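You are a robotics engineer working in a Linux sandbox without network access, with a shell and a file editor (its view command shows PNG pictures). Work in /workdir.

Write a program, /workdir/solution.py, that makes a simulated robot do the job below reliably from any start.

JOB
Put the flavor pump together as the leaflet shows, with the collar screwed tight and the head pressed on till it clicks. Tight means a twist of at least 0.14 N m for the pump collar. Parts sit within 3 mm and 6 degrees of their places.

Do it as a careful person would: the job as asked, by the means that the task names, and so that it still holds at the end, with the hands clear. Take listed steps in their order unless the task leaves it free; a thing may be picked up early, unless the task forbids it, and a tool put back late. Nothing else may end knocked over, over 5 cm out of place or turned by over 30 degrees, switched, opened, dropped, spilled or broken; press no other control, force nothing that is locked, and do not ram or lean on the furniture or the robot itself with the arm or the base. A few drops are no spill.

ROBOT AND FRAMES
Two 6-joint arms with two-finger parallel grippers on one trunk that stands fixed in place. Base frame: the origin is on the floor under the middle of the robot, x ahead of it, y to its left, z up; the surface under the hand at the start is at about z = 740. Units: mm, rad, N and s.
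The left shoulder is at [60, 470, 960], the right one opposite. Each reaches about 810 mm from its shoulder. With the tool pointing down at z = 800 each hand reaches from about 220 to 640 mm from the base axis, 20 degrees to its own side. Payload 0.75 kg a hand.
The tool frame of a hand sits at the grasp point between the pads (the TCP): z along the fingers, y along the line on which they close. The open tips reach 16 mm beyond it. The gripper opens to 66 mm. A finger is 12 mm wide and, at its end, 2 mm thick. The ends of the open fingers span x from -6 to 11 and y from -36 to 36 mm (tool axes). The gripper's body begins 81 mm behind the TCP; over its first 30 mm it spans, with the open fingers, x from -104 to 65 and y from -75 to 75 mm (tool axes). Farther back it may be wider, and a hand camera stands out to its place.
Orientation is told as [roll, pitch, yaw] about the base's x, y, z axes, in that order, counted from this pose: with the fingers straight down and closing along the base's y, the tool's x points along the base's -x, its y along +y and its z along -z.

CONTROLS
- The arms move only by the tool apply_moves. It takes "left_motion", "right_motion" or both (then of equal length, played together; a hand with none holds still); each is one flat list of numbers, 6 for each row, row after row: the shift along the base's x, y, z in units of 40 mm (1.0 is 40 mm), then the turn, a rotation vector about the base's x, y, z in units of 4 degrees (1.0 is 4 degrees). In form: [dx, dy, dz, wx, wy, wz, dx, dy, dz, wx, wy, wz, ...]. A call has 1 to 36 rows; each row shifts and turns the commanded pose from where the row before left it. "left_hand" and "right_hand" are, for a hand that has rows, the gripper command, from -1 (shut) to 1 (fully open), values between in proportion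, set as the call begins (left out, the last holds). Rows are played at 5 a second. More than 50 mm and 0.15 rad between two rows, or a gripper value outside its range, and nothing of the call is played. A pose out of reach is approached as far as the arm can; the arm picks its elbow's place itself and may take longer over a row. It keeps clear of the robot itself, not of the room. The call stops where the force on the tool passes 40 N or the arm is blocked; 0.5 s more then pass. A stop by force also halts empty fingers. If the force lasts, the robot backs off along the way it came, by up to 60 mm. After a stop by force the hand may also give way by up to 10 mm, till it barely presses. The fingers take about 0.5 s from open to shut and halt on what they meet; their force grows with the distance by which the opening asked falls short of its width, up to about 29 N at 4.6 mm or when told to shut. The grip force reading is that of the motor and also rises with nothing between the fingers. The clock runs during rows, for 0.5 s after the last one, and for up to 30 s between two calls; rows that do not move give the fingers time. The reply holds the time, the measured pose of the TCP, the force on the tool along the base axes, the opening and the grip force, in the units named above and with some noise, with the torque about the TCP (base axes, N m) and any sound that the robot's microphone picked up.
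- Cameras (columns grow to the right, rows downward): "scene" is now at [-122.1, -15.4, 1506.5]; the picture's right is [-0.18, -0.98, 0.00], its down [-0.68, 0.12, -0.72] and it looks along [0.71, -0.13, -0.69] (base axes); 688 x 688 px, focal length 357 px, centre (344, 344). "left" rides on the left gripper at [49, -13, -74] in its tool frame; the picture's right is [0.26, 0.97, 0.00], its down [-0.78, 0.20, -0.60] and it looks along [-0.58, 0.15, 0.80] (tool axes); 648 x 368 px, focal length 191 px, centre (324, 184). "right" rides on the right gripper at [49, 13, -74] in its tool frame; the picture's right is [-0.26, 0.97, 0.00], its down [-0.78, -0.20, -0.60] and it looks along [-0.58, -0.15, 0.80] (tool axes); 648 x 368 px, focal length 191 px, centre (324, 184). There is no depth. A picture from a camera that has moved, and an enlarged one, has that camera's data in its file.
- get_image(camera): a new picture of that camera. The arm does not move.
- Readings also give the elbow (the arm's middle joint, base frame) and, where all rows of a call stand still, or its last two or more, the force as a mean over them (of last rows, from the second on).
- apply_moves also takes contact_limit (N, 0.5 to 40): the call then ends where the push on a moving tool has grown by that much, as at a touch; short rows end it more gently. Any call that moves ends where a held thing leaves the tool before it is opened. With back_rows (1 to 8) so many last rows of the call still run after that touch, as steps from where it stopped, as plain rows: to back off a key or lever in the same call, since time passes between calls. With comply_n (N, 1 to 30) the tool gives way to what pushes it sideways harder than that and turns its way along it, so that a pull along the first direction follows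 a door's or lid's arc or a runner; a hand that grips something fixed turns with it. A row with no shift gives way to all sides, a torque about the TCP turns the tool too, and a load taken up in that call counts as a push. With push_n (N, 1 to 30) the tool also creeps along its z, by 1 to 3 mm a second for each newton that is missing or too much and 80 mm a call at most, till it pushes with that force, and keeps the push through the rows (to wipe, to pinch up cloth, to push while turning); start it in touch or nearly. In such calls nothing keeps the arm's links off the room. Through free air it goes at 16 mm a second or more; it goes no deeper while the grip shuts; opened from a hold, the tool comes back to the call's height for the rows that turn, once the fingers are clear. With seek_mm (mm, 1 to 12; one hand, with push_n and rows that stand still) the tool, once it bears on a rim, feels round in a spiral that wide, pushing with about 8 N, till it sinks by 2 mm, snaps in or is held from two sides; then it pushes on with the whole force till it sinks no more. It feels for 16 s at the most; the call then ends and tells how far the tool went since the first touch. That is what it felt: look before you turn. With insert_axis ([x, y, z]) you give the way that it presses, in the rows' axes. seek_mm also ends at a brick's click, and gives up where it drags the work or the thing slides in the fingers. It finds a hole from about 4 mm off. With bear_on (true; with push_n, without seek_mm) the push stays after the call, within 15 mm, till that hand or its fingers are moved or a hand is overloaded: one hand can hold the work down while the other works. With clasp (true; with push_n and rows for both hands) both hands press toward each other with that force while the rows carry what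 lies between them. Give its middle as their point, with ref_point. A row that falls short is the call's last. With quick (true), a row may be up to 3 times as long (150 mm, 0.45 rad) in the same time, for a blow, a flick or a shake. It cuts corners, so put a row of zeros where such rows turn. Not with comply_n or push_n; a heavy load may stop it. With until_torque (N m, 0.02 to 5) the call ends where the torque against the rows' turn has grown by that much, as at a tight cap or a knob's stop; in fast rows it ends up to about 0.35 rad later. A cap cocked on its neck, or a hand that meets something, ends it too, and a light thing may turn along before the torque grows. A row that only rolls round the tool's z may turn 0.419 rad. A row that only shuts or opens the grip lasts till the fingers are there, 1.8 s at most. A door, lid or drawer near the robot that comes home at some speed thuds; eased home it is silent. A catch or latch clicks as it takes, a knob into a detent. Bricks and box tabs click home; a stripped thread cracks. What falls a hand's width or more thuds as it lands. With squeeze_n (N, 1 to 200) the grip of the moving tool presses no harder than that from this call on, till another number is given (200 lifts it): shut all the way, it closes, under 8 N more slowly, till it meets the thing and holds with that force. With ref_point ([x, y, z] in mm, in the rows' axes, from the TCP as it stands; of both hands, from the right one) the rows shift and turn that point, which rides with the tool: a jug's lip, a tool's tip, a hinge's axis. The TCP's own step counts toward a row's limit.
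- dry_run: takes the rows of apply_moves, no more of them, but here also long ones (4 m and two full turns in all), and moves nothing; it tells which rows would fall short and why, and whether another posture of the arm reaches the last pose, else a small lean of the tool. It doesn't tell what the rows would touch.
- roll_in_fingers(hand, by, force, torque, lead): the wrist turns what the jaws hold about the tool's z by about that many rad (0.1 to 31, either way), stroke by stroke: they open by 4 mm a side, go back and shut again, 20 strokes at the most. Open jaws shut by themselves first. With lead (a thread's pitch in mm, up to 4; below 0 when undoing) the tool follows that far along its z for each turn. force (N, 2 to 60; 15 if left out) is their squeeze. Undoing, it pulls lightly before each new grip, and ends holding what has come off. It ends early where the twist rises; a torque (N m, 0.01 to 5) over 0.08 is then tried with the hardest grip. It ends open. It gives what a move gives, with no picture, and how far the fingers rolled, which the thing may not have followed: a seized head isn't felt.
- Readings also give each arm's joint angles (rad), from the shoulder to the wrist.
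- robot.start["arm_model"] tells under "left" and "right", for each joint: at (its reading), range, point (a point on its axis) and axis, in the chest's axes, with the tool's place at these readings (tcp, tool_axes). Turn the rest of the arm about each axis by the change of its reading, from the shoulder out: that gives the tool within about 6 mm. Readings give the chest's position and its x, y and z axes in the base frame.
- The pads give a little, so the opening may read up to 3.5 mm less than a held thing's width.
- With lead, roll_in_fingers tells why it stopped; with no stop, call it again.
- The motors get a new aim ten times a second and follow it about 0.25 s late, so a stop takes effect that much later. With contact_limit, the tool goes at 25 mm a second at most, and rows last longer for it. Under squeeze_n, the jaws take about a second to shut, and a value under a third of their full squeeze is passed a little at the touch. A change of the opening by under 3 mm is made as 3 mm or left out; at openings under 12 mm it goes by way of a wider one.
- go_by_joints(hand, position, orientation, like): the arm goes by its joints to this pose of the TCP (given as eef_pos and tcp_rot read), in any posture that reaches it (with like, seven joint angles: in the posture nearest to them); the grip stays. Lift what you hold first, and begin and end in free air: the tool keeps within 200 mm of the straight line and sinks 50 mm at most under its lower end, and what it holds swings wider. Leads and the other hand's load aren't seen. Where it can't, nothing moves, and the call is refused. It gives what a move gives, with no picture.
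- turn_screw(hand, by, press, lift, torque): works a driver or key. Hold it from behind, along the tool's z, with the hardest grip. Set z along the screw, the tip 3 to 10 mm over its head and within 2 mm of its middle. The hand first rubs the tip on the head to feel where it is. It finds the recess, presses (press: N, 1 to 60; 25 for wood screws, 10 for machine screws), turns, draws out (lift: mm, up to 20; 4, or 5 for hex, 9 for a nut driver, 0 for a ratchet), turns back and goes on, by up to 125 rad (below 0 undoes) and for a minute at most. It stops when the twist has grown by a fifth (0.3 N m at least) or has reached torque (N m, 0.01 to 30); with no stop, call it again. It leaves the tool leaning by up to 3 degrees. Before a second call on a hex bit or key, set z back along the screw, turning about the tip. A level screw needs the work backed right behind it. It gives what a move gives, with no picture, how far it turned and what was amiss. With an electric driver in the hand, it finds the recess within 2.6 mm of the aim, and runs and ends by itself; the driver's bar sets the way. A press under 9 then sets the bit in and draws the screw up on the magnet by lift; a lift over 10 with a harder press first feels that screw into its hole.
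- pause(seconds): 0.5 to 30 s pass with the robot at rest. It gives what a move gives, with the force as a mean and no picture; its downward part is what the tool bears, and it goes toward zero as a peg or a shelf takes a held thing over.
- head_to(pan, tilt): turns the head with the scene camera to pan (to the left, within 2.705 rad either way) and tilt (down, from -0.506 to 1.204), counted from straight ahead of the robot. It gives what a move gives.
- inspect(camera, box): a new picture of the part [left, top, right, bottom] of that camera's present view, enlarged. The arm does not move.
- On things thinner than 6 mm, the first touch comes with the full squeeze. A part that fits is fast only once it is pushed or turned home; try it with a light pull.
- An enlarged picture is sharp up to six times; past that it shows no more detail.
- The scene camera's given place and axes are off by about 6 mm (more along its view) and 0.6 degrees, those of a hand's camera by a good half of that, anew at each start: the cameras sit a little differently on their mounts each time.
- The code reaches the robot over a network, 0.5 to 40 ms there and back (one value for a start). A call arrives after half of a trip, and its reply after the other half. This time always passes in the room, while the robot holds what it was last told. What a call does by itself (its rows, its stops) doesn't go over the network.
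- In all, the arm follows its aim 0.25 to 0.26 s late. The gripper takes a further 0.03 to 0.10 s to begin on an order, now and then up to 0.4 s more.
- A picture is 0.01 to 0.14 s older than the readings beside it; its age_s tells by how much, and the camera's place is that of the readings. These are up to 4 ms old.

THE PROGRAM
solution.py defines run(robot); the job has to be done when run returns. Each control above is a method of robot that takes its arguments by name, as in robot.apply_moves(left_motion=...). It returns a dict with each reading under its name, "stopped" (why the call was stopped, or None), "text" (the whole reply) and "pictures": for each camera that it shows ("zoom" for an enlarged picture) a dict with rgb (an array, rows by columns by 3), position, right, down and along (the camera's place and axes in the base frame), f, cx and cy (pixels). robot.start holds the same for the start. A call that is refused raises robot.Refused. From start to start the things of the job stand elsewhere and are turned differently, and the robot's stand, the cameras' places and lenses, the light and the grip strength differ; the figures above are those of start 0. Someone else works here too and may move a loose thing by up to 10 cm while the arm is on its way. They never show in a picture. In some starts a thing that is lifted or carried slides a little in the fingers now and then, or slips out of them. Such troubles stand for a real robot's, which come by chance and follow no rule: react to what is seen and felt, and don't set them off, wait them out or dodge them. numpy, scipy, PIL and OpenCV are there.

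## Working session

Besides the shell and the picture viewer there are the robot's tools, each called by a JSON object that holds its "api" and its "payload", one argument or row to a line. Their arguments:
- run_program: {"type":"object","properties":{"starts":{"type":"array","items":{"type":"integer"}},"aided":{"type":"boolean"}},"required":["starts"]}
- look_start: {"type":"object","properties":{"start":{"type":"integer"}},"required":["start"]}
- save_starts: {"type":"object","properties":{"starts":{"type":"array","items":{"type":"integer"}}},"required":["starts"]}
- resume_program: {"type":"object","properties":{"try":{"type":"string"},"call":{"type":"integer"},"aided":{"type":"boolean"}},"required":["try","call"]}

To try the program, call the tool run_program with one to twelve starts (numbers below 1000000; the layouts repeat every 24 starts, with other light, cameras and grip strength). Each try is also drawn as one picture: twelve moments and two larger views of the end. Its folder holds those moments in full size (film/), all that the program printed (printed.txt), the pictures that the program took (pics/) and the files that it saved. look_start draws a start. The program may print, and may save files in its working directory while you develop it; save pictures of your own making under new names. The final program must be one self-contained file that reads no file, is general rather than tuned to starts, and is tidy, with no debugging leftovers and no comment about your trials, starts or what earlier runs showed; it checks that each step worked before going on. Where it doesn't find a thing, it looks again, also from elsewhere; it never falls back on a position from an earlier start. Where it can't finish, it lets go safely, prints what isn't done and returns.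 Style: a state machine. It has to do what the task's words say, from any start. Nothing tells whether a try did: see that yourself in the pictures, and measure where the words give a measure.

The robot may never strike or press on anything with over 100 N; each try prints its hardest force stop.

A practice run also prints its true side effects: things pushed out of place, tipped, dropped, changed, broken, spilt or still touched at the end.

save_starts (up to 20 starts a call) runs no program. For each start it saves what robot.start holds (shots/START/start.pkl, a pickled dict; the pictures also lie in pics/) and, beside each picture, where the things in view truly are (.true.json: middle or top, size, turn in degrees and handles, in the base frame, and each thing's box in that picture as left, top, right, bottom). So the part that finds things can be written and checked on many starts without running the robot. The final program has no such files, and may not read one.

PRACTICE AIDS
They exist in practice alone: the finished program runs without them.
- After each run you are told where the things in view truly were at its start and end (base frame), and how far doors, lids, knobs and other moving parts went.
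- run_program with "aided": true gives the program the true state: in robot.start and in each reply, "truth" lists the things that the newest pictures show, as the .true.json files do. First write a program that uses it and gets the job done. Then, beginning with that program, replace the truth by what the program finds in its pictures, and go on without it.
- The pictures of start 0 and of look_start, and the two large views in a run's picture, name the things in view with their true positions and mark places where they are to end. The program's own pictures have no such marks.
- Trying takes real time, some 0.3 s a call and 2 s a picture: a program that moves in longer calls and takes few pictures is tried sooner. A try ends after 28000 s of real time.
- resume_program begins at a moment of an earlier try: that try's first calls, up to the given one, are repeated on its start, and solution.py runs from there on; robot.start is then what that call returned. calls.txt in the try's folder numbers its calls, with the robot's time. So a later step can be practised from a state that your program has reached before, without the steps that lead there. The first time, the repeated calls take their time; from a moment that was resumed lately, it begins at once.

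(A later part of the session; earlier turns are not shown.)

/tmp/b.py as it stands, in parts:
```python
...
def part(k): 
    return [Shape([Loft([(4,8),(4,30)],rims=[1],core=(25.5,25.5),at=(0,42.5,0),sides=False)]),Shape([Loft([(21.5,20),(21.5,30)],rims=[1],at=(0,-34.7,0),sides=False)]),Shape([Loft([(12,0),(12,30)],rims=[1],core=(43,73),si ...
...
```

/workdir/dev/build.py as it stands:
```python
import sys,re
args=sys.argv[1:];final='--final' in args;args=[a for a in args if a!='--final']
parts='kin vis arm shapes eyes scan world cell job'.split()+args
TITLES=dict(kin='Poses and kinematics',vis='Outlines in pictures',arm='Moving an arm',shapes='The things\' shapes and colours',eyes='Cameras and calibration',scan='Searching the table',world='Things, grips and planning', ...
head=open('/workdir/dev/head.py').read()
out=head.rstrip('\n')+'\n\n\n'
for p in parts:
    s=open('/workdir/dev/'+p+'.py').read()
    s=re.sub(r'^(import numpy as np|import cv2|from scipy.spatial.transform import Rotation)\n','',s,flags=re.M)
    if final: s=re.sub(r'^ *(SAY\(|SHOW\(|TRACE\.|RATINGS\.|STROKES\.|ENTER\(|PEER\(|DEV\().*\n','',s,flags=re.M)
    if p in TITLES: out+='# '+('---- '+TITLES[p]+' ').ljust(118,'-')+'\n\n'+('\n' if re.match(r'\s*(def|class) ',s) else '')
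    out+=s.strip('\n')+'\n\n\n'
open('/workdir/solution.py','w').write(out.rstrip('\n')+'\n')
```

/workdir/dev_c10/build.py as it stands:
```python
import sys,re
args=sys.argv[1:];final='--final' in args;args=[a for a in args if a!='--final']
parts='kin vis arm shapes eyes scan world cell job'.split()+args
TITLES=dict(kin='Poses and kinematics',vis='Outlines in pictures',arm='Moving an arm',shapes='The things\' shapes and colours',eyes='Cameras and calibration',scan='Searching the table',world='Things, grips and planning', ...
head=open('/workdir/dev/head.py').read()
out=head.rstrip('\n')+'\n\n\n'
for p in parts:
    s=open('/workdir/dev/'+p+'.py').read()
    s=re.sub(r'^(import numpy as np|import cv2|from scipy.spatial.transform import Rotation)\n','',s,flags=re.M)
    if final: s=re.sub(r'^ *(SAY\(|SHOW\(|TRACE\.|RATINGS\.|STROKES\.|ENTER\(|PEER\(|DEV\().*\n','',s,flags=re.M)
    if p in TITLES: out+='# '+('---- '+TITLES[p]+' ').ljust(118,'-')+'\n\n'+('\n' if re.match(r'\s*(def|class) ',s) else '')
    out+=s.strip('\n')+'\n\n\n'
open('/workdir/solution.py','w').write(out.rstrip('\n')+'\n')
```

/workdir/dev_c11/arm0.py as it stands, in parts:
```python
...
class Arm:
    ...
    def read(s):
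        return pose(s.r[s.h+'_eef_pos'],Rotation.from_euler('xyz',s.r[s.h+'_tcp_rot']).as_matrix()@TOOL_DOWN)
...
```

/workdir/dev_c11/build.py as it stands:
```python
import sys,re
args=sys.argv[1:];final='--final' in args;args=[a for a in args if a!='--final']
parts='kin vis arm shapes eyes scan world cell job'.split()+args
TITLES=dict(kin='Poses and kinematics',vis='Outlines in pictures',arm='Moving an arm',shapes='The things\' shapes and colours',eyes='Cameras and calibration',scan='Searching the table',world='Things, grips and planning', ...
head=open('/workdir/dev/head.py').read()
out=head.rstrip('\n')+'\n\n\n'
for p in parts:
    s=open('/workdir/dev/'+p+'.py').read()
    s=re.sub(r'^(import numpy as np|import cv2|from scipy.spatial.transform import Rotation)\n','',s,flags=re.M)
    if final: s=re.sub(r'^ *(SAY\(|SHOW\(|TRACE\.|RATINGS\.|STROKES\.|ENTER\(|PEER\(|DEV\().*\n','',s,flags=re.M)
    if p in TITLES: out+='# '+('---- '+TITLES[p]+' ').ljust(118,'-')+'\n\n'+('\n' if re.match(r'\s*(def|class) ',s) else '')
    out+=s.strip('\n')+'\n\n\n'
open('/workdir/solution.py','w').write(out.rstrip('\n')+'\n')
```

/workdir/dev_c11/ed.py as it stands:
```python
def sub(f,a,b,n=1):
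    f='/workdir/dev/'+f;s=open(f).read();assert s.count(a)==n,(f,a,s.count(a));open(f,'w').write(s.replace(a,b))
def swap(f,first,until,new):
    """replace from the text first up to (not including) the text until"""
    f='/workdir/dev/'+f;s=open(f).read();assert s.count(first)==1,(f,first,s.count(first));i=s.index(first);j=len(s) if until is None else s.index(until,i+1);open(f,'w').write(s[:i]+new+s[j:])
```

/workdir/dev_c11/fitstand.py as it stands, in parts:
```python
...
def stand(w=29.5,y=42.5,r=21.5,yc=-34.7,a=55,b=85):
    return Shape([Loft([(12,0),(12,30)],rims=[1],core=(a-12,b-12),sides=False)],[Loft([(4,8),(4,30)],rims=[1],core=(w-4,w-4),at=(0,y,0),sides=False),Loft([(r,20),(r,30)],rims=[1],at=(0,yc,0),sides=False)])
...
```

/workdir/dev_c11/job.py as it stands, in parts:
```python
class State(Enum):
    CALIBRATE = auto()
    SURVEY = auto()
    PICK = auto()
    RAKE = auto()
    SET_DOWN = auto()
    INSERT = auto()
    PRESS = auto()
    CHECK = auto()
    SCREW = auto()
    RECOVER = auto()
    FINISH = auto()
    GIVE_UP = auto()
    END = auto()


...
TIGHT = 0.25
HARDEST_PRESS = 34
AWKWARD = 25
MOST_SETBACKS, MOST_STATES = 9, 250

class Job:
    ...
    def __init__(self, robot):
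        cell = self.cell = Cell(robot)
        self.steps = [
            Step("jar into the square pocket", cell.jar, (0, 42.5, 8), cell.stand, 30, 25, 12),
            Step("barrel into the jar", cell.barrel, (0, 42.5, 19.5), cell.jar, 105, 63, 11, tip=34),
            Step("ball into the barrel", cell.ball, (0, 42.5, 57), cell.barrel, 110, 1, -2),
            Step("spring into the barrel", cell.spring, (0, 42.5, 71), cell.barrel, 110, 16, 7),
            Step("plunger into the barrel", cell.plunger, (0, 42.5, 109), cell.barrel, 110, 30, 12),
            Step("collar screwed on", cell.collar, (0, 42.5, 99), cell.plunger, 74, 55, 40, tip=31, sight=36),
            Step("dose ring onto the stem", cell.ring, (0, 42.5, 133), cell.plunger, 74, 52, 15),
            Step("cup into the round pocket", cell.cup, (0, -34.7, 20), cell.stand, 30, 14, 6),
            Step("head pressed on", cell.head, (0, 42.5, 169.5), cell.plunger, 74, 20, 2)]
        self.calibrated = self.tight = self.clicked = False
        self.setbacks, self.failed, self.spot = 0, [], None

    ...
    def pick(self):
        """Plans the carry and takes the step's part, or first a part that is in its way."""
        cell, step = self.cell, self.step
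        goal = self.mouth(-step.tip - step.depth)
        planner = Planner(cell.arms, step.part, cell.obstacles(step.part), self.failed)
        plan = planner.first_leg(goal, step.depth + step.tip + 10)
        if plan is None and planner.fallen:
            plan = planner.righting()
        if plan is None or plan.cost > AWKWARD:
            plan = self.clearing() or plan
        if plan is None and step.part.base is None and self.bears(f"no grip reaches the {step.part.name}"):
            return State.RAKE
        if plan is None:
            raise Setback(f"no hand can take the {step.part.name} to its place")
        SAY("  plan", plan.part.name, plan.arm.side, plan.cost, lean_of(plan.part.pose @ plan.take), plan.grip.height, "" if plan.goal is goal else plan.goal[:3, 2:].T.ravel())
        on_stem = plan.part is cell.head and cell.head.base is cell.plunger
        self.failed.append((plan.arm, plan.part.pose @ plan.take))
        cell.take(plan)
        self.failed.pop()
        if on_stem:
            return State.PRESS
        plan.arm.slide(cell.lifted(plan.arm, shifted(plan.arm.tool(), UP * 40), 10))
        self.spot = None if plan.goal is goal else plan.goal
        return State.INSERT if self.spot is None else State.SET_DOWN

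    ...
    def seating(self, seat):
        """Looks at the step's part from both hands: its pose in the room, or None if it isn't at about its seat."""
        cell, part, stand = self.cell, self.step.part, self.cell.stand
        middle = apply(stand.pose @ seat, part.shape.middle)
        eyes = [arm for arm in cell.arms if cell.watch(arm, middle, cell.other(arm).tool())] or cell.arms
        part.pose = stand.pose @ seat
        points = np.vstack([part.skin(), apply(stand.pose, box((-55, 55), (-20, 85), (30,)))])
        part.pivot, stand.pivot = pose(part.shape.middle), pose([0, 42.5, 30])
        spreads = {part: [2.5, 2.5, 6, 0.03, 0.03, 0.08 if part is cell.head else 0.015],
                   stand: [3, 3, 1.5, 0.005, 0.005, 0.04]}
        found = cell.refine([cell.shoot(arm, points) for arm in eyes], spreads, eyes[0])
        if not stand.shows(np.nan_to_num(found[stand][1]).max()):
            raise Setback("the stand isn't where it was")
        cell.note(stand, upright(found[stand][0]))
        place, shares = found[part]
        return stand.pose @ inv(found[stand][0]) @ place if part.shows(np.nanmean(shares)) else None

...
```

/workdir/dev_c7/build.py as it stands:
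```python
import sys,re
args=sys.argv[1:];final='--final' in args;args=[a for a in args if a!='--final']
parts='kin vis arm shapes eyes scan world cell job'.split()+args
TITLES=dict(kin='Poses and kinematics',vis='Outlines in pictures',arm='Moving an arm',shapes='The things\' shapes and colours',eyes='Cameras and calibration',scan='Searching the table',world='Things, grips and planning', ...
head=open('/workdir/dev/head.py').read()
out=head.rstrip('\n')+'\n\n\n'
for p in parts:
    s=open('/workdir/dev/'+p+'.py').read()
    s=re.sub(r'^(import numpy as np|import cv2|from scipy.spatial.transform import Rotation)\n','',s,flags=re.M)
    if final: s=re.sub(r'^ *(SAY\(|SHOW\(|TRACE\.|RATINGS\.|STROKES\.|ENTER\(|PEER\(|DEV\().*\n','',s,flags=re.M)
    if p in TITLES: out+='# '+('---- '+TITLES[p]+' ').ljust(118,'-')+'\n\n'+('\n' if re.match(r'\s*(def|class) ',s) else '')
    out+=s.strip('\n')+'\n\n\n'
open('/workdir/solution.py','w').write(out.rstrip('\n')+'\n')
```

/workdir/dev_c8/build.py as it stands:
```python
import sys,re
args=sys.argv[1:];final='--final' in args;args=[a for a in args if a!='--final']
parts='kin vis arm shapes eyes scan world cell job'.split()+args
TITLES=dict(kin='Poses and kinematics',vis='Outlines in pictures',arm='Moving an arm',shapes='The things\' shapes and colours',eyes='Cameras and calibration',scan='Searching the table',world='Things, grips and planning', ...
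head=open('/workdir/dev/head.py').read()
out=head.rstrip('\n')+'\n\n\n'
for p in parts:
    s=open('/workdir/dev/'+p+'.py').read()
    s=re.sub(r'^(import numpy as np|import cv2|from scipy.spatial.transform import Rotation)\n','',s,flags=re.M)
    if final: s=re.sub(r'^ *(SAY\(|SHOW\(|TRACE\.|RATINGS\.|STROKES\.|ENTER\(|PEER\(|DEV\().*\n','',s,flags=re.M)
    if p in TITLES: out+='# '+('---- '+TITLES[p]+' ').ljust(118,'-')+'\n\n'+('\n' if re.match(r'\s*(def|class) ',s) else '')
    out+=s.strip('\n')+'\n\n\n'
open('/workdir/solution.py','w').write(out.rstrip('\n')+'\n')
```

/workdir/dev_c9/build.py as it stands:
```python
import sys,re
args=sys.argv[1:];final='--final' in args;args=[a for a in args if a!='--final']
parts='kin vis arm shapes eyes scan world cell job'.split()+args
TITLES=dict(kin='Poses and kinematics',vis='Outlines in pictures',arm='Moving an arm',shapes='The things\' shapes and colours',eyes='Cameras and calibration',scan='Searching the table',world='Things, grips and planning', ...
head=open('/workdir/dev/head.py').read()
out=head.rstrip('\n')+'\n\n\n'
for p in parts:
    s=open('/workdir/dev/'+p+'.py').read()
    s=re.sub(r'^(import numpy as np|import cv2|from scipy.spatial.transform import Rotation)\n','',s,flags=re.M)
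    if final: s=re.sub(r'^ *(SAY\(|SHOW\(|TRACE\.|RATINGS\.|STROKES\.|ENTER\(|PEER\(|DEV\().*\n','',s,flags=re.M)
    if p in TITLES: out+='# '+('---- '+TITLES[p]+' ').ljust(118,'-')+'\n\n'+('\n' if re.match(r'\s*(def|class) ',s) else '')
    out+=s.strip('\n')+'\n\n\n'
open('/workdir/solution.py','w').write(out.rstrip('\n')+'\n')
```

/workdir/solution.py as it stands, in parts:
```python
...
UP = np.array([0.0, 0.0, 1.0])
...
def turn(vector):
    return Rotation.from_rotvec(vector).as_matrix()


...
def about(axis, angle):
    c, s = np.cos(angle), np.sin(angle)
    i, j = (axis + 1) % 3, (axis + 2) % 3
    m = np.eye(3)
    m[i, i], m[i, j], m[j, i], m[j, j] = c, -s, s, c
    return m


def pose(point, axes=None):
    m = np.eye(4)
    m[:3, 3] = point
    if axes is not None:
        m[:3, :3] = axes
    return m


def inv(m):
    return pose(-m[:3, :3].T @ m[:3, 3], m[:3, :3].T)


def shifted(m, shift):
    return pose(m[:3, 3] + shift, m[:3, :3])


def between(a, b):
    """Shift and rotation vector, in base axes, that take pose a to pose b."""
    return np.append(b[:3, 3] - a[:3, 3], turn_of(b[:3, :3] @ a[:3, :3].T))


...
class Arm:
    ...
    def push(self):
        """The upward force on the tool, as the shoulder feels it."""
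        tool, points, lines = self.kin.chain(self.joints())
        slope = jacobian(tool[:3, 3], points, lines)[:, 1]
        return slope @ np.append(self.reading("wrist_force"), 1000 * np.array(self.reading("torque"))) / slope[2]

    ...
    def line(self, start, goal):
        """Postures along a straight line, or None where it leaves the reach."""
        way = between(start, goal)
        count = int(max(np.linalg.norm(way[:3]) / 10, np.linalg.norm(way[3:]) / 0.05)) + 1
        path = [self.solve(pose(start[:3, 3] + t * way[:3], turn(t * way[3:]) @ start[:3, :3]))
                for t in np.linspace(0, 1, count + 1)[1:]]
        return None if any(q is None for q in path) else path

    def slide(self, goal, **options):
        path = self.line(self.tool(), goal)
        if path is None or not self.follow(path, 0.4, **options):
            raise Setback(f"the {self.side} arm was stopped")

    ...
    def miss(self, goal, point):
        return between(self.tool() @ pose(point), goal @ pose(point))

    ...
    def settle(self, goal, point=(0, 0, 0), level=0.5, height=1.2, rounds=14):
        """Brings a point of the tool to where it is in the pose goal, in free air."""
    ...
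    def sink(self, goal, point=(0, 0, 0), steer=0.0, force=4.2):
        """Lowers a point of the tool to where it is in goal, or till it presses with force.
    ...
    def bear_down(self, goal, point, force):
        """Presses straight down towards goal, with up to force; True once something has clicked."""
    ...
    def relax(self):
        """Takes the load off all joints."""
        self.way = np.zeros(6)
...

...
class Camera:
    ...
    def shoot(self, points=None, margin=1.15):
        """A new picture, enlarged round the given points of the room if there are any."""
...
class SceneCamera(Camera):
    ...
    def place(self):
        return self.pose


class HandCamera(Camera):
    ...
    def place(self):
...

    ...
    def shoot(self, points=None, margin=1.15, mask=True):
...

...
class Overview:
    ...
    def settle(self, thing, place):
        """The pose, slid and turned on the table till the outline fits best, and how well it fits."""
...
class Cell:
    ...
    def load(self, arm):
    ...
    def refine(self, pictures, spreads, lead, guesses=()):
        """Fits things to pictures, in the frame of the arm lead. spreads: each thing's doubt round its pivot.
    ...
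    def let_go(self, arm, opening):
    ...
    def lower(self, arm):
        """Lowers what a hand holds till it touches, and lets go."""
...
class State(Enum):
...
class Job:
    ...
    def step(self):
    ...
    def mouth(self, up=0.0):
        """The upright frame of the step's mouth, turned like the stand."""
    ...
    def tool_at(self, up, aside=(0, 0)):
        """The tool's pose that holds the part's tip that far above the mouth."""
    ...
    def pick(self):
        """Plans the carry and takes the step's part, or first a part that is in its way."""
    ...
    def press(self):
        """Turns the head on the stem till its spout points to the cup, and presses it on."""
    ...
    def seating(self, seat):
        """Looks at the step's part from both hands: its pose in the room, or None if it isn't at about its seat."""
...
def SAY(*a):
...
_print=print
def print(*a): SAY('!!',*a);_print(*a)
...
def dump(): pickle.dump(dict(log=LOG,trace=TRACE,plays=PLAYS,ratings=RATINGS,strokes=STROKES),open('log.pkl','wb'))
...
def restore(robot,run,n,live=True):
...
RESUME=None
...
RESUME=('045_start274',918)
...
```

```bash
cd /workdir
cat > /tmp/rel2.py <<'E'
import re,glob,pickle,numpy as np
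from scipy.spatial.transform import Rotation as Ro
np.set_printoptions(precision=1,suppress=True,linewidth=200)
rows=[]
for f in sorted(glob.glob('runs/04[0567]_start*/say.txt')+glob.glob('runs/03[26]_start*/say.txt')):
    t=open(f).read()
    if 'put together' not in t or 'snap call' not in t: continue
    n=int(re.findall(r'snap call (\d+)',t)[-1]);h=re.findall(r'truth head (\[.*?\]) (\[.*?\]) (\S+) (\S+) @',t)[-1]
    se=[np.array(s.strip('[]').split(),float) for s in re.findall(r'seated (\[.*?\]) (\[.*?\])',t)[-1]]
    P=pickle.load(open(f.replace('say.txt','log.pkl'),'rb'))['plays']
    a=np.radians(float(h[2]));R=np.array([[np.cos(a),np.sin(a),0],[-np.sin(a),np.cos(a),0],[0,0,1]])
    p0=int(re.findall(r'PRESS head call (\d+)',t)[-1])
    Q=[p for p in P if p0<=p['n']<=n+4];T0=Q[0]['tool']
    k=[i for i,p in enumerate(Q) if p['n']>=n]
    if len(k)<3: continue
    rot=[np.degrees(R@Ro.from_matrix(Q[i]['tool'][:3,:3]@T0[:3,:3].T).as_rotvec()) for i in k[:2]]
    sh=[R@(Q[i]['tool'][:3,3]-T0[:3,3]) for i in k[:2]]
    rows.append([se[1][0],se[0][1],rot[0][0],rot[1][0],sh[0][1],sh[1][1],sh[1][2]-sh[0][2],sh[0][2]])
A=np.array(rows);print(len(A));print('tilt footy pitch_click pitch_relax y_click y_relax lift z');print(A[np.argsort(A[:,0])][::2]);np.set_printoptions(precision=2);print(np.corrcoef(A.T)[:2])
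E
python3 /tmp/rel2.py
cd dev; cat > xlean.py <<'E'
VARIANTS=[(0,0,0),'s',(0,-1,1),'s',(1.5,-1,1),'s',(0,0,1),'s',(1.5,0,0),'s',(0,-1,0),'s',(0,-1,1),(0,-1,1),'s',(0,0,0),(0,0,0)]
def look(job,tag):
    c=job.cell;seat=pose(job.step.seat);TRUTH.clear();place=job.seating(seat)
    if place is None: _print(tag,'not seen');return
    c.head.pose,c.head.base=place,c.plunger
    off=between(seat,inv(c.stand.pose)@place)
    h,p,b=TRUTH.get('pump head',{}),TRUTH.get('pump plunger',{}),TRUTH.get('pump barrel',{})
    _print(tag,'foot',off[:3].round(1),'deg',np.degrees(off[3:]).round(1),'| head',h.get('centre'),h.get('tilt'),'pl',p.get('tilt'),'ba',b.get('tilt'))
def straighten(job,back,dy,touch):
    c=job.cell;head=c.head;arm,foot=head.holder,head.pose[:3,3]
    up=-arm.miss(job.tool_at(0),foot)[2]
    goal=job.mouth(up)@pose([0,dy,0],about(0,-np.radians(back)))@inv(head.pose)
    arm.slide(goal);arm.settle(goal,foot,0.8,2.0,4)
    if touch: arm.sink(shifted(goal,UP*-6),foot,force=3.5);arm.relax()
    m=arm.miss(goal,foot);R=c.stand.pose[:3,:3].T
    c.let_go(arm,55);head.base=c.plunger
    look(job,f'{back} {dy} {touch} miss {(R@m[:3]).round(1)} {np.degrees(R@m[3:]).round(1)}')
def run(robot):
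    try:
        job,state=restore(robot,*RESUME);c=job.cell;head=c.head;arm,foot=head.holder,head.pose[:3,3]
        job.press();look(job,'first')
        for v in VARIANTS:
            s=job.pick()
            if s is not State.PRESS: _print('state',s);break
            straighten(job,*((-5,-3,0) if v=='s' else v))
    except Exception: SAY(traceback.format_exc());_print(traceback.format_exc()[-600:])
    finally: dump()
E
python3 build.py xdev xres xlean; python3 -m py_compile ../solution.py && echo built
```

```text
43
tilt footy pitch_click pitch_relax y_click y_relax lift z
[[ -1.4  -1.4   0.3   0.   -0.7  -0.9   0.2 -10. ]
 [ -1.   -2.2  -0.3  -0.3   0.8   1.3   0.5 -12.7]
 [ -0.6  -2.1   0.    0.4  -0.4  -0.6   1.2  -8.5]
 [ -0.3  -0.9  -0.2  -0.2   0.7   0.8   0.9 -11.9]
 [ -0.1  -1.    0.1   0.1  -1.2  -0.7   0.6  -9.4]
 [  0.2  -2.1   0.5   0.6  -1.5  -1.4   1.  -10.9]
 [  0.2  -0.4   0.5   0.7  -2.6  -2.    0.7  -9.9]
 [  0.3  -1.3   0.1   0.3   0.2  -0.2   0.7 -10.6]
 [  0.4  -0.9  -0.2   0.1   0.8   0.9   0.9 -10.3]
 [  0.5  -1.6  -0.    0.1   0.2   0.1   1.1 -11.1]
 [  0.7  -1.2   0.3   0.   -1.   -1.9   1.  -10.6]
 [  0.9  -1.2  -1.3  -1.3  -0.5  -0.6   0.3 -10. ]
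 [  1.   -2.8   0.9   1.   -1.5  -0.9   0.5 -11. ]
 [  1.1  -2.8   0.2   0.4  -0.4  -0.3   0.9 -10.8]
 [  1.1  -2.7   0.2   0.4  -1.6  -1.5   0.1 -10.5]
 [  1.3  -2.5   0.3   0.3  -1.5  -1.3   0.3  -9.7]
 [  1.4  -1.2   0.2   0.2  -0.9  -0.   -0.6  -9.8]
 [  1.5  -1.6  -0.    0.1   0.4   0.7   1.  -10. ]
 [  1.9  -2.1  -0.2  -0.2  -0.8  -1.2   0.9 -10.6]
 [  2.2  -2.3   0.2   0.4  -0.4   0.1   0.7  -9.5]
 [  2.7  -1.9  -0.1   0.   -0.3   0.4   0.8 -10.4]
 [  3.2  -2.6  -0.4  -0.4  -1.9  -1.7   0.9 -22.4]]
[[ 1.   -0.4  -0.09 -0.07  0.04  0.13  0.13 -0.27]
 [-0.4   1.    0.01 -0.07 -0.03 -0.11 -0.12  0.12]]
built
```

{"api": "resume_program", "payload": {
  "try": "045_start274",
  "call": 918,
  "aided": true
}}

```text
start 274: the program ran to its end; ended at 2340 s after 822 calls; force stops 0; side effects: none; picture: runs/052_start274/film.png
truly, at the start (base frame, mm): pump stand middle [477.0, -46.0, 755.0], turned -91.0 degrees; square pump jar middle [641.0, 66.0, 792.0], turned -74.0 degrees; pump barrel middle [673.0, -198.0, 801.0], turned -118.0 degrees; return spring middle [649.0, -242.0, 781.0], turned -118.0 degrees; pump plunger middle [629.0, -282.0, 800.0], turned -118.0 degrees; dose ring middle [523.0, -166.0, 747.0], turned -71.0 degrees; dosing cup middle [445.0, 143.0, 766.0], turned -93.0 degrees; pump collar middle [503.0, 236.0, 757.0], turned -114.0 degrees; pump head middle [358.0, -240.0, 754.0], turned -40.0 degrees; drying block middle [640.0, -260.0, 757.0], turned -118.0 degrees
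truly, at the end (base frame, mm): pump stand middle [477.0, -46.0, 755.0], turned -91.0 degrees; square pump jar middle [519.0, -48.0, 800.0], turned -91.0 degrees; pump barrel middle [519.0, -48.0, 814.0], turned -91.0 degrees; pump plunger middle [518.0, -48.0, 886.0], turned -71.0 degrees; dose ring middle [518.0, -48.0, 880.0], turned -108.0 degrees; dosing cup middle [443.0, -46.0, 786.0], turned -149.0 degrees; pump collar middle [519.0, -48.0, 856.0], turned -75.0 degrees; pump head middle [485.0, -48.0, 922.0], turned -90.0 degrees; drying block middle [640.0, -260.0, 757.0], turned -118.0 degrees; flavor pump leaflet middle [827.0, -50.0, 873.0], turned -90.0 degrees
first foot [-0.2 -3.   0.9] deg [ 2.3  0.1 -0.1] | head [484.0, -46.0, 921.0] 2 pl 2 ba 0
0 0 0 miss [0.5 0.2 0.4] [-0.4 -0.3 -0.4] foot [ 0.8 -2.8  1. ] deg [ 1.9 -0.1 -0.7] | head [484.0, -46.0, 922.0] 2 pl 2 ba 0
-5 -3 0 miss [ 0.7  0.7 -0.8] [-0.8  0.   0. ] foot [ 0.5 -4.9  1.1] deg [ 5.5 -0.3 -0.4] | head [482.0, -46.0, 920.0] 6 pl 6 ba 0
0 -1 1 miss [ 0.9 -1.2  0.4] [-0.4 -0.9  0. ] foot [-0.3 -3.4  1.1] deg [2.6 1.2 1. ] | head [484.0, -47.0, 921.0] 3 pl 3 ba 0
-5 -3 0 miss [ 0.2  0.6 -1.7] [-0.3 -0.2  0.1] foot [ 1.2 -6.9  1.3] deg [ 3.   0.1 -0.1] | head [481.0, -49.0, 920.0] 6 pl 5 ba 0
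1.5 -1 1 miss [ 1.9 -1.6  0.5] [-0.9 -0.9  0. ] foot [ 0.5 -4.4  1.4] deg [ 6.4  0.6 -1. ] | head [482.0, -46.0, 919.0] 7 pl 6 ba 0
-5 -3 0 miss [-0.7 -0.1 -1.1] [-0.4  0.  -0.2] foot [ 1.2 -5.3  1.1] deg [5.  0.7 0.7] | head [481.0, -48.0, 920.0] 5 pl 5 ba 0
0 0 1 miss [1.6 0.1 0.5] [-0.5 -0.5 -0.3] foot [ 1.3 -4.6  1.3] deg [3.4 0.8 0.6] | head [483.0, -49.0, 920.0] 6 pl 5 ba 0
-5 -3 0 miss [0.7 0.5 0.5] [-0.2  0.1  0. ] foot [ 0.9 -4.5  1.1] deg [ 4.6 -0.5  1.3] | head [482.0, -47.0, 919.0] 7 pl 6 ba 0
1.5 0 0 miss [-0.3  0.1 -0.1] [0.3 0.1 0. ] foot [-0.1 -3.6  1.1] deg [2.2 0.4 1.1] | head [484.0, -47.0, 922.0] 2 pl 2 ba 0
-5 -3 0 miss [ 0.4  0.4 -0.3] [-0.2 -0.3  0.1] foot [ 1.5 -4.6  1.2] deg [ 5.8 -0.3 -0.1] | head [482.0, -48.0, 920.0] 6 pl 5 ba 0
0 -1 0 miss [ 0.  -0.6  0.4] [-0.1 -0.2 -0.1] foot [ 0.5 -2.2  0.9] deg [-0.2  0.5  0.4] | head [485.0, -47.0, 923.0] 1 pl 1 ba 0
-5 -3 0 miss [0.3 0.3 0.2] [ 0.1 -0.2  0.4] foot [ 1.2 -5.   1.2] deg [ 5.1  0.1 -0.8] | head [481.0, -47.0, 920.0] 5 pl 5 ba 0
0 -1 1 miss [ 0.4 -0.8  1.2] [-0.5 -0.3 -0. ] foot [ 0.9 -3.   1.1] deg [0.7 1.2 6.9] | head [485.0, -51.0, 922.0] 2 pl 1 ba 0
0 -1 1 miss [-0.3 -0.2 -0.2] [-0.1 -0.2  0.5] foot [ 1.  -2.8  0.9] deg [-0.1  0.  -1. ] | head [485.0, -47.0, 923.0] 0 pl 0 ba 0
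-5 -3 0 miss [ 0.   0.3 -0.3] [ 0.2 -0.2  0. ] foot [ 1.2 -5.7  1.3] deg [ 5.  -0.1 -0.6] | head [481.0, -47.0, 920.0] 5 pl 6 ba 0
0 0 0 miss [-0.1  0.2  0.2] [-0.2 -0.1 -0.1] foot [ 1.9 -3.8  1.1] deg [2.2 0.1 3.7] | head [484.0, -50.0, 922.0] 2 pl 2 ba 0
0 0 0 miss [-0.7  0.2  0.3] [-0.3  0.  -0. ] foot [ 1.5 -2.9  1. ] deg [0.6 0.  0.8] | head [485.0, -48.0, 922.0] 1 pl 1 ba 0
```

```bash
cd /workdir/dev; cat ed.py; sed -n '/def note/,/^    def /p;/def loose/,/^    def /p' cell.py; sed -n '/def press/,/def seating/p;/def check/,/def screw/p' job.py
```

```text
def sub(f,a,b,n=1):
    f='/workdir/dev/'+f;s=open(f).read();assert s.count(a)==n,(f,a,s.count(a));open(f,'w').write(s.replace(a,b))
def swap(f,first,until,new):
    """replace from the text first up to (not including) the text until"""
    f='/workdir/dev/'+f;s=open(f).read();assert s.count(first)==1,(f,first,s.count(first));i=s.index(first);j=len(s) if until is None else s.index(until,i+1);open(f,'w').write(s[:i]+new+s[j:])
    def loose(self):
        return [thing for thing in self.things if thing.base is None and thing.holder is None]

    def riders(self, base):
    def note(self, thing, place):
        """Takes down a thing's pose; what sits on it goes along."""
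        for rider in self.riders(thing):
            self.note(rider, place @ (self.wells[rider] if thing is self.block else inv(thing.pose) @ rider.pose))
        thing.pose = place

    # Moving about

    def bulk(self, arm):
    def press(self):
        """Turns the head on the stem till its spout points to the cup, and presses it on."""
        cell, head = self.cell, self.cell.head
        arm, foot = head.holder, head.pose[:3, 3]
        level = self.tool_at(arm.miss(self.tool_at(0), foot)[2] * -1)
        if np.abs(arm.miss(level, foot)[3:]).max() > 0.04:
            arm.slide(level)
        if not self.clicked:
            self.clicked = arm.bear_down(self.tool_at(-self.step.depth - 5), foot, HARDEST_PRESS)
        SAY("  pressed", self.clicked, arm.miss(self.tool_at(0), foot)[:3], arm.push())
        arm.relax()
        cell.let_go(arm, 55)
        head.base = self.step.target
        return State.CHECK

    def seating(self, seat):
    def check(self):
        """Sees whether the step's part sits in its place, and goes on to the next step if it does."""
        cell, step = self.cell, self.step
        part, loose = step.part, step.part is cell.collar and not self.tight
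        seat = pose(step.seat + UP * THREAD_LENGTH * loose)
        if part in (cell.ball, cell.spring):
            place = cell.stand.pose @ seat if cell.in_barrel(part) else None
        else:
            place = self.seating(seat)
        if place is None:
            part.lose()
            raise Setback(f"the {part.name} isn't in its place")
        part.pose, part.base = place, step.target
        off = between(seat, inv(cell.stand.pose) @ part.pose)
        off[5] = wrap(off[5], part.symmetry) if part.symmetry else 0
        SAY("  seated", off[:3], np.degrees(off[3:]))
        sits = np.hypot(*off[:2]) < 5 and off[2] < 3 and np.abs(off[3:]).max() < 0.085
        if not sits or part is cell.head and not self.clicked and self.setbacks < 2:
            if not self.bears(f"the {part.name} doesn't sit right"):
                return State.GIVE_UP
            if part is not cell.collar or loose:
                return State.PICK
            self.tight, loose = False, True
        part.pose = upright(part.pose)
        if loose:
            return State.SCREW
        self.steps.pop(0)
        self.setbacks, self.failed = 0, []
        return State.SURVEY if self.steps else State.FINISH

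    def screw(self):
```

```bash
cd /workdir/dev; python3 - <<'E'
from ed import *
sub('job.py',"    PRESS = auto()\n","    PRESS = auto()\n    STRAIGHTEN = auto()\n")
sub('job.py',"HARDEST_PRESS = 34\n","HARDEST_PRESS = 34\nFREE_STEM, MOST_LEAN, MOST_SKEW = 37, 0.035, 0.06\n")
sub('job.py',"MOST_SETBACKS, MOST_STATES = 9, 250","MOST_SETBACKS, MOST_RETOUCHES, MOST_STATES = 9, 4, 250")
sub('job.py',"self.setbacks, self.failed, self.spot = 0, [], None","self.setbacks, self.retouches, self.failed, self.spot = 0, 0, [], None")
sub('job.py',"""        if on_stem:
            return State.PRESS
""","""        if on_stem:
            return State.STRAIGHTEN if self.clicked else State.PRESS
""")
swap('job.py',"    def press(self):","    def seating(",'''    def press(self):
        """Turns the head on the stem till its spout points to the cup, and presses it on."""
        cell, head = self.cell, self.cell.head
        arm, foot = head.holder, head.pose[:3, 3]
        level = self.tool_at(-arm.miss(self.tool_at(0), foot)[2])
        if np.abs(arm.miss(level, foot)[3:]).max() > 0.04:
            with suppress(Setback):
                arm.slide(level)
        self.clicked = arm.bear_down(self.tool_at(-self.step.depth - 5), foot, HARDEST_PRESS)
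        SAY("  pressed", self.clicked, arm.miss(self.tool_at(0), foot)[:3], arm.push())
        arm.relax()
        cell.let_go(arm, 55)
        head.base = self.step.target
        return State.CHECK

    def straighten(self):
        """Turns the pressed-on head upright about the collar's hole: the stem has play and stays as it is left."""
        cell, head = self.cell, self.cell.head
        arm, hole = head.holder, pose(-UP * FREE_STEM)
        goal = pose((head.place() @ hole)[:3, 3], self.mouth()[:3, :3]) @ inv(head.pose @ hole)
        with suppress(Setback):
            arm.slide(goal)
            arm.settle(goal, head.pose[:3, 3], 0.8, 2.0, 4)
        cell.let_go(arm, 55)
        head.base = self.step.target
        return State.CHECK

''')
sub('job.py',"""        sits = np.hypot(*off[:2]) < 5 and off[2] < 3 and np.abs(off[3:]).max() < 0.085
        if not sits or part is cell.head and not self.clicked and self.setbacks < 2:
""","""        neat = self.clicked and np.hypot(*off[3:5]) < MOST_LEAN and abs(off[5]) < MOST_SKEW
        if part is cell.head and not neat and self.retouches < MOST_RETOUCHES:
            self.retouches += 1
            return State.PICK
        if np.hypot(*off[:2]) > 5 or off[2] > 3 or np.abs(off[3:]).max() > 0.085:
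""")
E
cat > xlean.py <<'E'
SPOILS=[None,(5,0,0),(3,0,0),(3,2,0),(4,-2,3),(5,0,-4),(3,0,0),(4,1,0)]
def spoil(job,a,b,w):
    c=job.cell;head=c.head;arm,hole=head.holder,pose(-UP*FREE_STEM)
    goal=pose((head.place()@hole)[:3,3],job.mouth()[:3,:3]@turn(np.radians([a,b,w])))@inv(head.pose@hole)
    arm.slide(goal);arm.settle(goal,head.pose[:3,3],0.8,2.0,4);c.let_go(arm,55);head.base=c.plunger
def run(robot):
    try:
        job,state=restore(robot,*RESUME);c=job.cell;head=c.head;step=job.step
        if state is State.PRESS: job.press()
        for v in SPOILS:
            job.steps=[step];job.retouches=0
            if v: job.pick();spoil(job,*v)
            state=State.CHECK;line=[]
            while state is not State.FINISH:
                TRUTH.clear();was=state;state=getattr(job,state.name.lower())()
                if was is State.CHECK:
                    h,p=TRUTH.get('pump head',{}),TRUTH.get('pump plunger',{})
                    line.append(re.sub(r' +',' ',[l for l in LINES if 'seated' in l][-1].split('] ')[1])+f" t{h.get('tilt')}/{p.get('tilt')} y{h.get('yaw')}")
            _print(v,' -> '.join(line),h.get('centre'))
    except Exception: SAY(traceback.format_exc());_print(traceback.format_exc()[-600:])
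    finally: dump()
import re
E
python3 build.py xdev xres xlean; python3 -m py_compile ../solution.py && echo built
```

```text
built
```

{"api": "resume_program", "payload": {
  "try": "045_start274",
  "call": 918,
  "aided": true
}}

```text
start 274: the program ran to its end; ended at 2375 s after 829 calls; force stops 0; side effects: none; picture: runs/053_start274/film.png
truly, at the start (base frame, mm): pump stand middle [477.0, -46.0, 755.0], turned -91.0 degrees; square pump jar middle [641.0, 66.0, 792.0], turned -74.0 degrees; pump barrel middle [673.0, -198.0, 801.0], turned -118.0 degrees; return spring middle [649.0, -242.0, 781.0], turned -118.0 degrees; pump plunger middle [629.0, -282.0, 800.0], turned -118.0 degrees; dose ring middle [523.0, -166.0, 747.0], turned -71.0 degrees; dosing cup middle [445.0, 143.0, 766.0], turned -93.0 degrees; pump collar middle [503.0, 236.0, 757.0], turned -114.0 degrees; pump head middle [358.0, -240.0, 754.0], turned -40.0 degrees; drying block middle [640.0, -260.0, 757.0], turned -118.0 degrees
truly, at the end (base frame, mm): pump stand middle [477.0, -46.0, 755.0], turned -91.0 degrees; square pump jar middle [519.0, -46.0, 800.0], turned -91.0 degrees; pump barrel middle [519.0, -46.0, 814.0], turned -95.0 degrees; pump plunger middle [518.0, -46.0, 886.0], turned -70.0 degrees; dose ring middle [519.0, -46.0, 880.0], turned -112.0 degrees; dosing cup middle [443.0, -46.0, 786.0], turned -149.0 degrees; pump collar middle [519.0, -46.0, 856.0], turned -75.0 degrees; pump head middle [485.0, -47.0, 922.0], turned -90.0 degrees; drying block middle [640.0, -260.0, 757.0], turned -118.0 degrees; flavor pump leaflet middle [827.0, -50.0, 873.0], turned -90.0 degrees
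None [ 1.51 0. -0.23] t2/2 y-91.0 [485.0, -46.0, 922.0]
(5, 0, 0) [ 5.6 -0.05 -0.23] t6/6 y-91.0 -> [0.41 0.12 1.22] t0/0 y-89.0 [485.0, -47.0, 922.0]
(3, 0, 0) [ 4.51 0.06 -0.24] t5/5 y-91.0 -> [0.69 1.35 3.72] t4/4 y-83.0 -> [ 3.53 0.03 -1.48] t4/4 y-92.0 -> [1. 0. 0.14] t1/1 y-91.0 [485.0, -46.0, 922.0]
(3, 2, 0) [ 5.37 0.89 -0.86] t6/6 y-92.0 -> [ 1. -0.02 -0.24] t1/1 y-91.0 [485.0, -46.0, 922.0]
(4, -2, 3) [ 5.28 -0.27 1.95] t6/6 y-89.0 -> [ 1. 0.13 -0.5 ] t1/1 y-91.0 [486.0, -46.0, 922.0]
(5, 0, -4) [ 2.35 -0.49 -1.86] t6/6 y-96.0 -> [ 3.64 0.76 -0.78] t4/3 y-92.0 -> [2.52 0.39 3.98] t3/2 y-87.0 -> [1.54 0.31 0.27] t2/2 y-91.0 [485.0, -46.0, 922.0]
(3, 0, 0) [ 5.32 -0.12 -1.17] t6/6 y-92.0 -> [ 3.19 0.45 -0.13] t3/3 y-91.0 -> [1.18 0.16 0.32] t1/1 y-90.0 [485.0, -46.0, 922.0]
(4, 1, 0) [ 5.6 0.36 -1.45] t6/6 y-92.0 -> [1.07 0.32 0.89] t1/1 y-90.0 [485.0, -47.0, 922.0]
```

```bash
cd /workdir; sed -n '14,75p' runs/053_start274/say.txt | cut -c1-170; sed -n '/^def catch/,/^def /p;/^def fit/,/^def /p' solution.py | head -90
```

```text
  gripped [-1.39  1.44 -1.58] 31.5
    89 head [0.74 0.7  0.74 0.72] [ 1.2 -2.2  0.7  0.5  0.2  1.3] [0.3 0.6 0.1 0.1 0.1 0.1]
  seated [-0.07 -2.5   0.89] [0.41 0.12 1.22]
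  plan head right 1.75 40.0 24 
    90 head [0.79] [-1.6 -0.7  0.4 -0.1 -0.   0.4]
    91 head [0.79 0.78] [ 0.1  0.2  0.2 -0.1 -0.   0. ]
  gripped [ 0.73 -0.43  0.09] 31.4
    93 head [0.73 0.71 0.77 0.74] [-0.1 -6.6 -1.5  4.6  0.1 -0.2] [ 0.  -0.3  0.1  0.1  0.   0. ]
  seated [-0.17 -5.07  1.  ] [ 4.51  0.06 -0.24]
  plan head right 1.75 42.46 24 
    94 head [0.85] [-1.8 -0.3  1.  -0.2  0.   0.3]
    95 head [0.85 0.84] [ 0.2 -0.1 -0.1 -0.4  0.1 -0. ]
  gripped [0.93 0.89 1.81] 30.6
    97 head [0.58 0.71 0.47 0.69] [ 4.  -5.4  0.4  0.7  1.4  3.7] [-0.1  0.  -0.3  0.   0.   0. ]
  seated [ 1.67 -5.28  1.15] [0.69 1.35 3.72]
  plan head right 1.61 41.42 24 
    98 head [0.73] [-0.7 -2.3  0.2  0.  -0.7  4.9]
    99 head [0.75 0.73] [ 0.1  0.2 -0.1  0.1 -1.   0. ]
  gripped [ 0.73  0.94 -0.55] 31.5
    101 head [0.72 0.71 0.78 0.73] [ 0.2 -5.7 -0.8  3.6  0.1 -1.5] [ 0.2 -0.1  0.1  0.1  0.1 -0. ]
  seated [ 0.66 -4.6   1.16] [ 3.53  0.03 -1.48]
  plan head right 1.71 42.8 24 
    102 head [0.77] [-1.2  0.3  0.6 -0.   0.   0.2]
    103 head [0.77 0.79] [ 0.1 -0.   0.3 -0.1  0.   0. ]
  gripped [-1.62  0.43 -0.99] 31.4
    105 head [0.74 0.72 0.77 0.72] [ 0.6 -3.6  0.4  1.1  0.   0.1] [ 0.2 -0.4  0.1  0.1  0.  -0. ]
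  seated [ 0.28 -2.8   0.88] [1.   0.   0.14]
  plan head right 1.71 40.0 24 
    106 head [0.78] [-1.1  0.1  0.5 -0.1 -0.2  0.6]
    107 head [0.78 0.78] [-0.   0.3  0.  -0.1 -0.3 -0. ]
  gripped [-0.62 -0.71 -1.25] 31.5
    109 head [0.73 0.71 0.77 0.74] [ 0.8 -7.  -2.1  5.4  1.  -0.9] [-0.5  0.2 -0.1  0.1  0.1 -0. ]
  seated [ 1.38 -5.84  1.13] [ 5.37  0.89 -0.86]
  plan head right 1.77 45.14 24 
    110 head [0.74] [-1.1  0.1  0.6  0.  -0.   0.2]
    111 head [0.73 0.77] [-0.2  0.   0.4  0.   0.1  0. ]
  gripped [ 0.37  0.79 -0.68] 32.1
    113 head [0.74 0.71 0.74 0.71] [ 0.4 -2.9  0.5  1.1  0.  -0.2] [ 0.8 -0.2  0.2  0.   0.1  0. ]
  seated [-0.41 -2.4   0.88] [ 1.   -0.02 -0.24]
  plan head right 1.73 40.0 24 
    114 head [0.78] [-1.3 -0.1  0.3 -0.1 -0.2  0.7]
    115 head [0.79 0.76] [-0.1  0.1  0.1 -0.1 -0.3 -0. ]
  gripped [ 0.22 -0.17 -1.14] 31.6
    117 head [0.73 0.72 0.78 0.72] [ 0.8 -6.1 -1.9  5.4 -0.2  1.9] [-0.5  0.1  0.   0.1  0.1 -0. ]
  seated [ 0.01 -4.88  1.09] [ 5.28 -0.27  1.95]
  plan head right 1.75 44.47 24 
    118 head [0.76] [-0.9  0.2  0.4 -0.  -0.   0.2]
    119 head [0.76 0.76] [-0.2  0.1  0.3 -0.   0.1  0.1]
  gripped [0.15 0.36 1.52] 31.1
    121 head [0.73 0.71 0.73 0.72] [ 0.2 -1.8  0.3  1.1  0.2 -0.5] [ 0.3 -0.3 -0.   0.1  0.1 -0. ]
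  seated [-0.07 -1.15  0.94] [ 1.    0.13 -0.5 ]
  plan head right 1.75 40.0 24 
    122 head [0.78] [-1.1 -0.4  0.5 -0.  -0.2  0.8]
    123 head [0.79 0.77] [-0.1  0.1  0.2 -0.1 -0.2  0. ]
  gripped [-1.99 -0.32 -1.84] 31.3
    125 head [0.44 0.7  0.6  0.7 ] [-0.8 -6.2 -0.4  2.4 -0.4 -1.9] [ 0.2  0.  -0.2  0.1  0.1 -0. ]
  seated [ 0.05 -5.46  1.15] [ 2.35 -0.49 -1.86]
  plan head right 1.62 41.21 24 
    126 head [0.7] [-2.   0.7  0.4 -0.1 -1.1 -1.1]
    127 head [0.75 0.75] [ 0.1  0.4 -0.1 -0.2 -1.7 -0.5]
  gripped [ 0.19 -0.48  0.87] 30.9
    129 head [0.72 0.72 0.78 0.67] [ 0.1 -4.4 -0.9  3.7  0.8 -0.7] [-0.2  0.1  0.   0.   0.   0. ]
def catch(sightings, spread, start):
    """A better start for fit: each outline is slid over its picture as far as the prior allows."""
    seen = []
    for picture, pixels, normals, slopes, scale in linearise(sightings, spread, start / spread):
        if len(pixels) >= 12:
            slope = slopes.mean(0)
            reach = int(np.clip(2.5 * np.linalg.norm(slope, axis=1).max(), 3, 110))
            _, _, shift = sweep(picture, [(pixels, normals)], reach, float(np.clip(np.round(0.4 * scale), 1, 4)))[0]
            seen.append((slope / (0.5 * scale + 1), shift / (0.5 * scale + 1)))
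    z, weights = np.zeros(len(spread)), np.ones(len(seen))
    for _ in range(5 if seen else 0):
        info = np.eye(len(z)) + sum(w * s.T @ s for w, (s, _) in zip(weights, seen))
        z = np.linalg.solve(info, sum(w * s.T @ d for w, (s, d) in zip(weights, seen)))
        weights = [1 / (1 + np.sum((s @ z - d) ** 2) / 2) for s, d in seen]
    return start + z * spread


def fit(sightings, spread, start=None, widths=(5, 3, 2, 1.2, 0.8)):
def fit(sightings, spread, start=None, widths=(5, 3, 2, 1.2, 0.8)):
    """Moves outlines onto the pictures' edges.

    sightings(x) lists (picture, shape, frame in the camera, screens if any) for parameters x, whose
    prior is a zero-mean Gaussian of the given spread. Returns x, its information matrix and, for each
    sighting, the share of its outline that found an edge (NaN where too little of it is in view).
    """
    spread = np.asarray(spread, float)
    z = np.zeros(len(spread)) if start is None else start / spread
    for width in widths:
        blocks = [(np.einsum("ik,ikj->ij", normals, slopes), *picture.steps_across(pixels, normals, int(3 * width + 2)))
                  if len(pixels) >= 8 else None
                  for picture, pixels, normals, slopes, _ in linearise(sightings, spread, z)]
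        step = np.zeros(len(z))
        for _ in range(6):
            info, pull, shares = np.eye(len(z)), -z.copy(), []
            for block in blocks:
                if block is None:
                    shares.append(np.nan)
                    continue
                slopes, offsets, weights = block
                near = weights * np.exp(-0.5 * ((offsets - (slopes @ step)[:, None]) / width) ** 2)
                shares.append(near.max(1).mean())
                near = near / (near.sum(1, keepdims=True) + 0.15) / (4 * width ** 2)
                info += (slopes.T * near.sum(1)) @ slopes
                pull += slopes.T @ (near * offsets).sum(1)
            step = np.linalg.solve(info, pull)
        z = z + step
    return z * spread, info / np.outer(spread, spread), np.array(shares)


class Fingers:
    """The straight edges by which the fingers show in their own hand's camera."""

    LINES = [((3.6, 0.1, 16.3), (-1.0, -0.1, 15.9), 4),
             ((-2.7, 0.1, 14.0), (-22.5, 5.65, -40.3), 24),
             ((7.05, 1.94, 17.3), (13.8, 15.0, -14.4), 20)]
    HULLS = [[(5, 0, 17), (-2.5, 0, 16.5), (5, 2, 17), (-26, 6, -47), (-22, 24, -47), (17, 6, -37), (17, 23, -37)],
             [(x, y, z) for x, z in ((16, -36), (22, -41), (26, -50), (22, -58), (17, -70), (-29, -57), (-26, -47))
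              for y in (6.5, 28.5)]]

    def __init__(self, gap):
        self.gap = gap

    def spread(self, points):
        points = np.asarray(points, float) + [0, self.gap / 2, 0]
        return points, points * [1, -1, 1]

    def edges(self, eye, step):
        runs = [p for a, b, count in self.LINES for p in self.spread(np.linspace(a, b, count))]
        return np.vstack(runs), np.vstack([np.gradient(p, axis=0) / np.linalg.norm(p[1] - p[0]) for p in runs])

    def block(self, picture, frame, margin=1.2):
        border = int(2 * margin * picture.f / np.linalg.norm(frame[:3, 3]) + 1)
        for hull in (picture.hull(apply(frame, points)) for corners in self.HULLS for points in self.spread(corners)):
            cv2.fillConvexPoly(picture.blocked, hull, 1)
            cv2.polylines(picture.blocked, [hull], True, 1, border)


# ---- Moving an arm ---------------------------------------------------------------------------------------------------

TOOL_SHIFT = pose([0.9, 0.4, -2.2])
FRICTION = np.array([1.6, 0, 4.0, 0, 1.0, 0]) * 1e-3
SAG = {1: -0.009, -1: -0.038}
SLACK = np.array([0.3, 0.3, 1.5, 0.015, 0.015, 0.015])


def jacobian(point, points, lines):
```

```bash
cd /workdir/dev; python3 - <<'E'
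from ed import *
sub('job.py',"""        spreads = {part: [2.5, 2.5, 6, 0.03, 0.03, 0.08 if part is cell.head else 0.015],
                   stand: [3, 3, 1.5, 0.005, 0.005, 0.04]}
        found = cell.refine([cell.shoot(arm, points) for arm in eyes], spreads, eyes[0])
""","""        spreads, guesses = {part: [2.5, 2.5, 6, 0.03, 0.03, 0.015], stand: [3, 3, 1.5, 0.005, 0.005, 0.04]}, []
        if part is cell.head:
            part.pivot, spreads[part][3:] = pose(-UP * FREE_STEM), (0.06, 0.04, 0.1)
            guesses = [(0, 0, 0, lean, 0, skew) for lean in (0, 0.08) for skew in (-0.12, 0, 0.12) if lean or skew]
        found = cell.refine([cell.shoot(arm, points) for arm in eyes], spreads, eyes[0], guesses)
""")
sub('xlean.py',"SPOILS=[None,(5,0,0),(3,0,0),(3,2,0),(4,-2,3),(5,0,-4),(3,0,0),(4,1,0)]","SPOILS=[None,(5,0,-5),(3,0,8),(0,2,-9),(4,-2,5),(1,3,0),(1,-3,0),(2,0,0)]")
E
python3 build.py xdev xres xlean; python3 -m py_compile ../solution.py && echo built
```

```text
built
```

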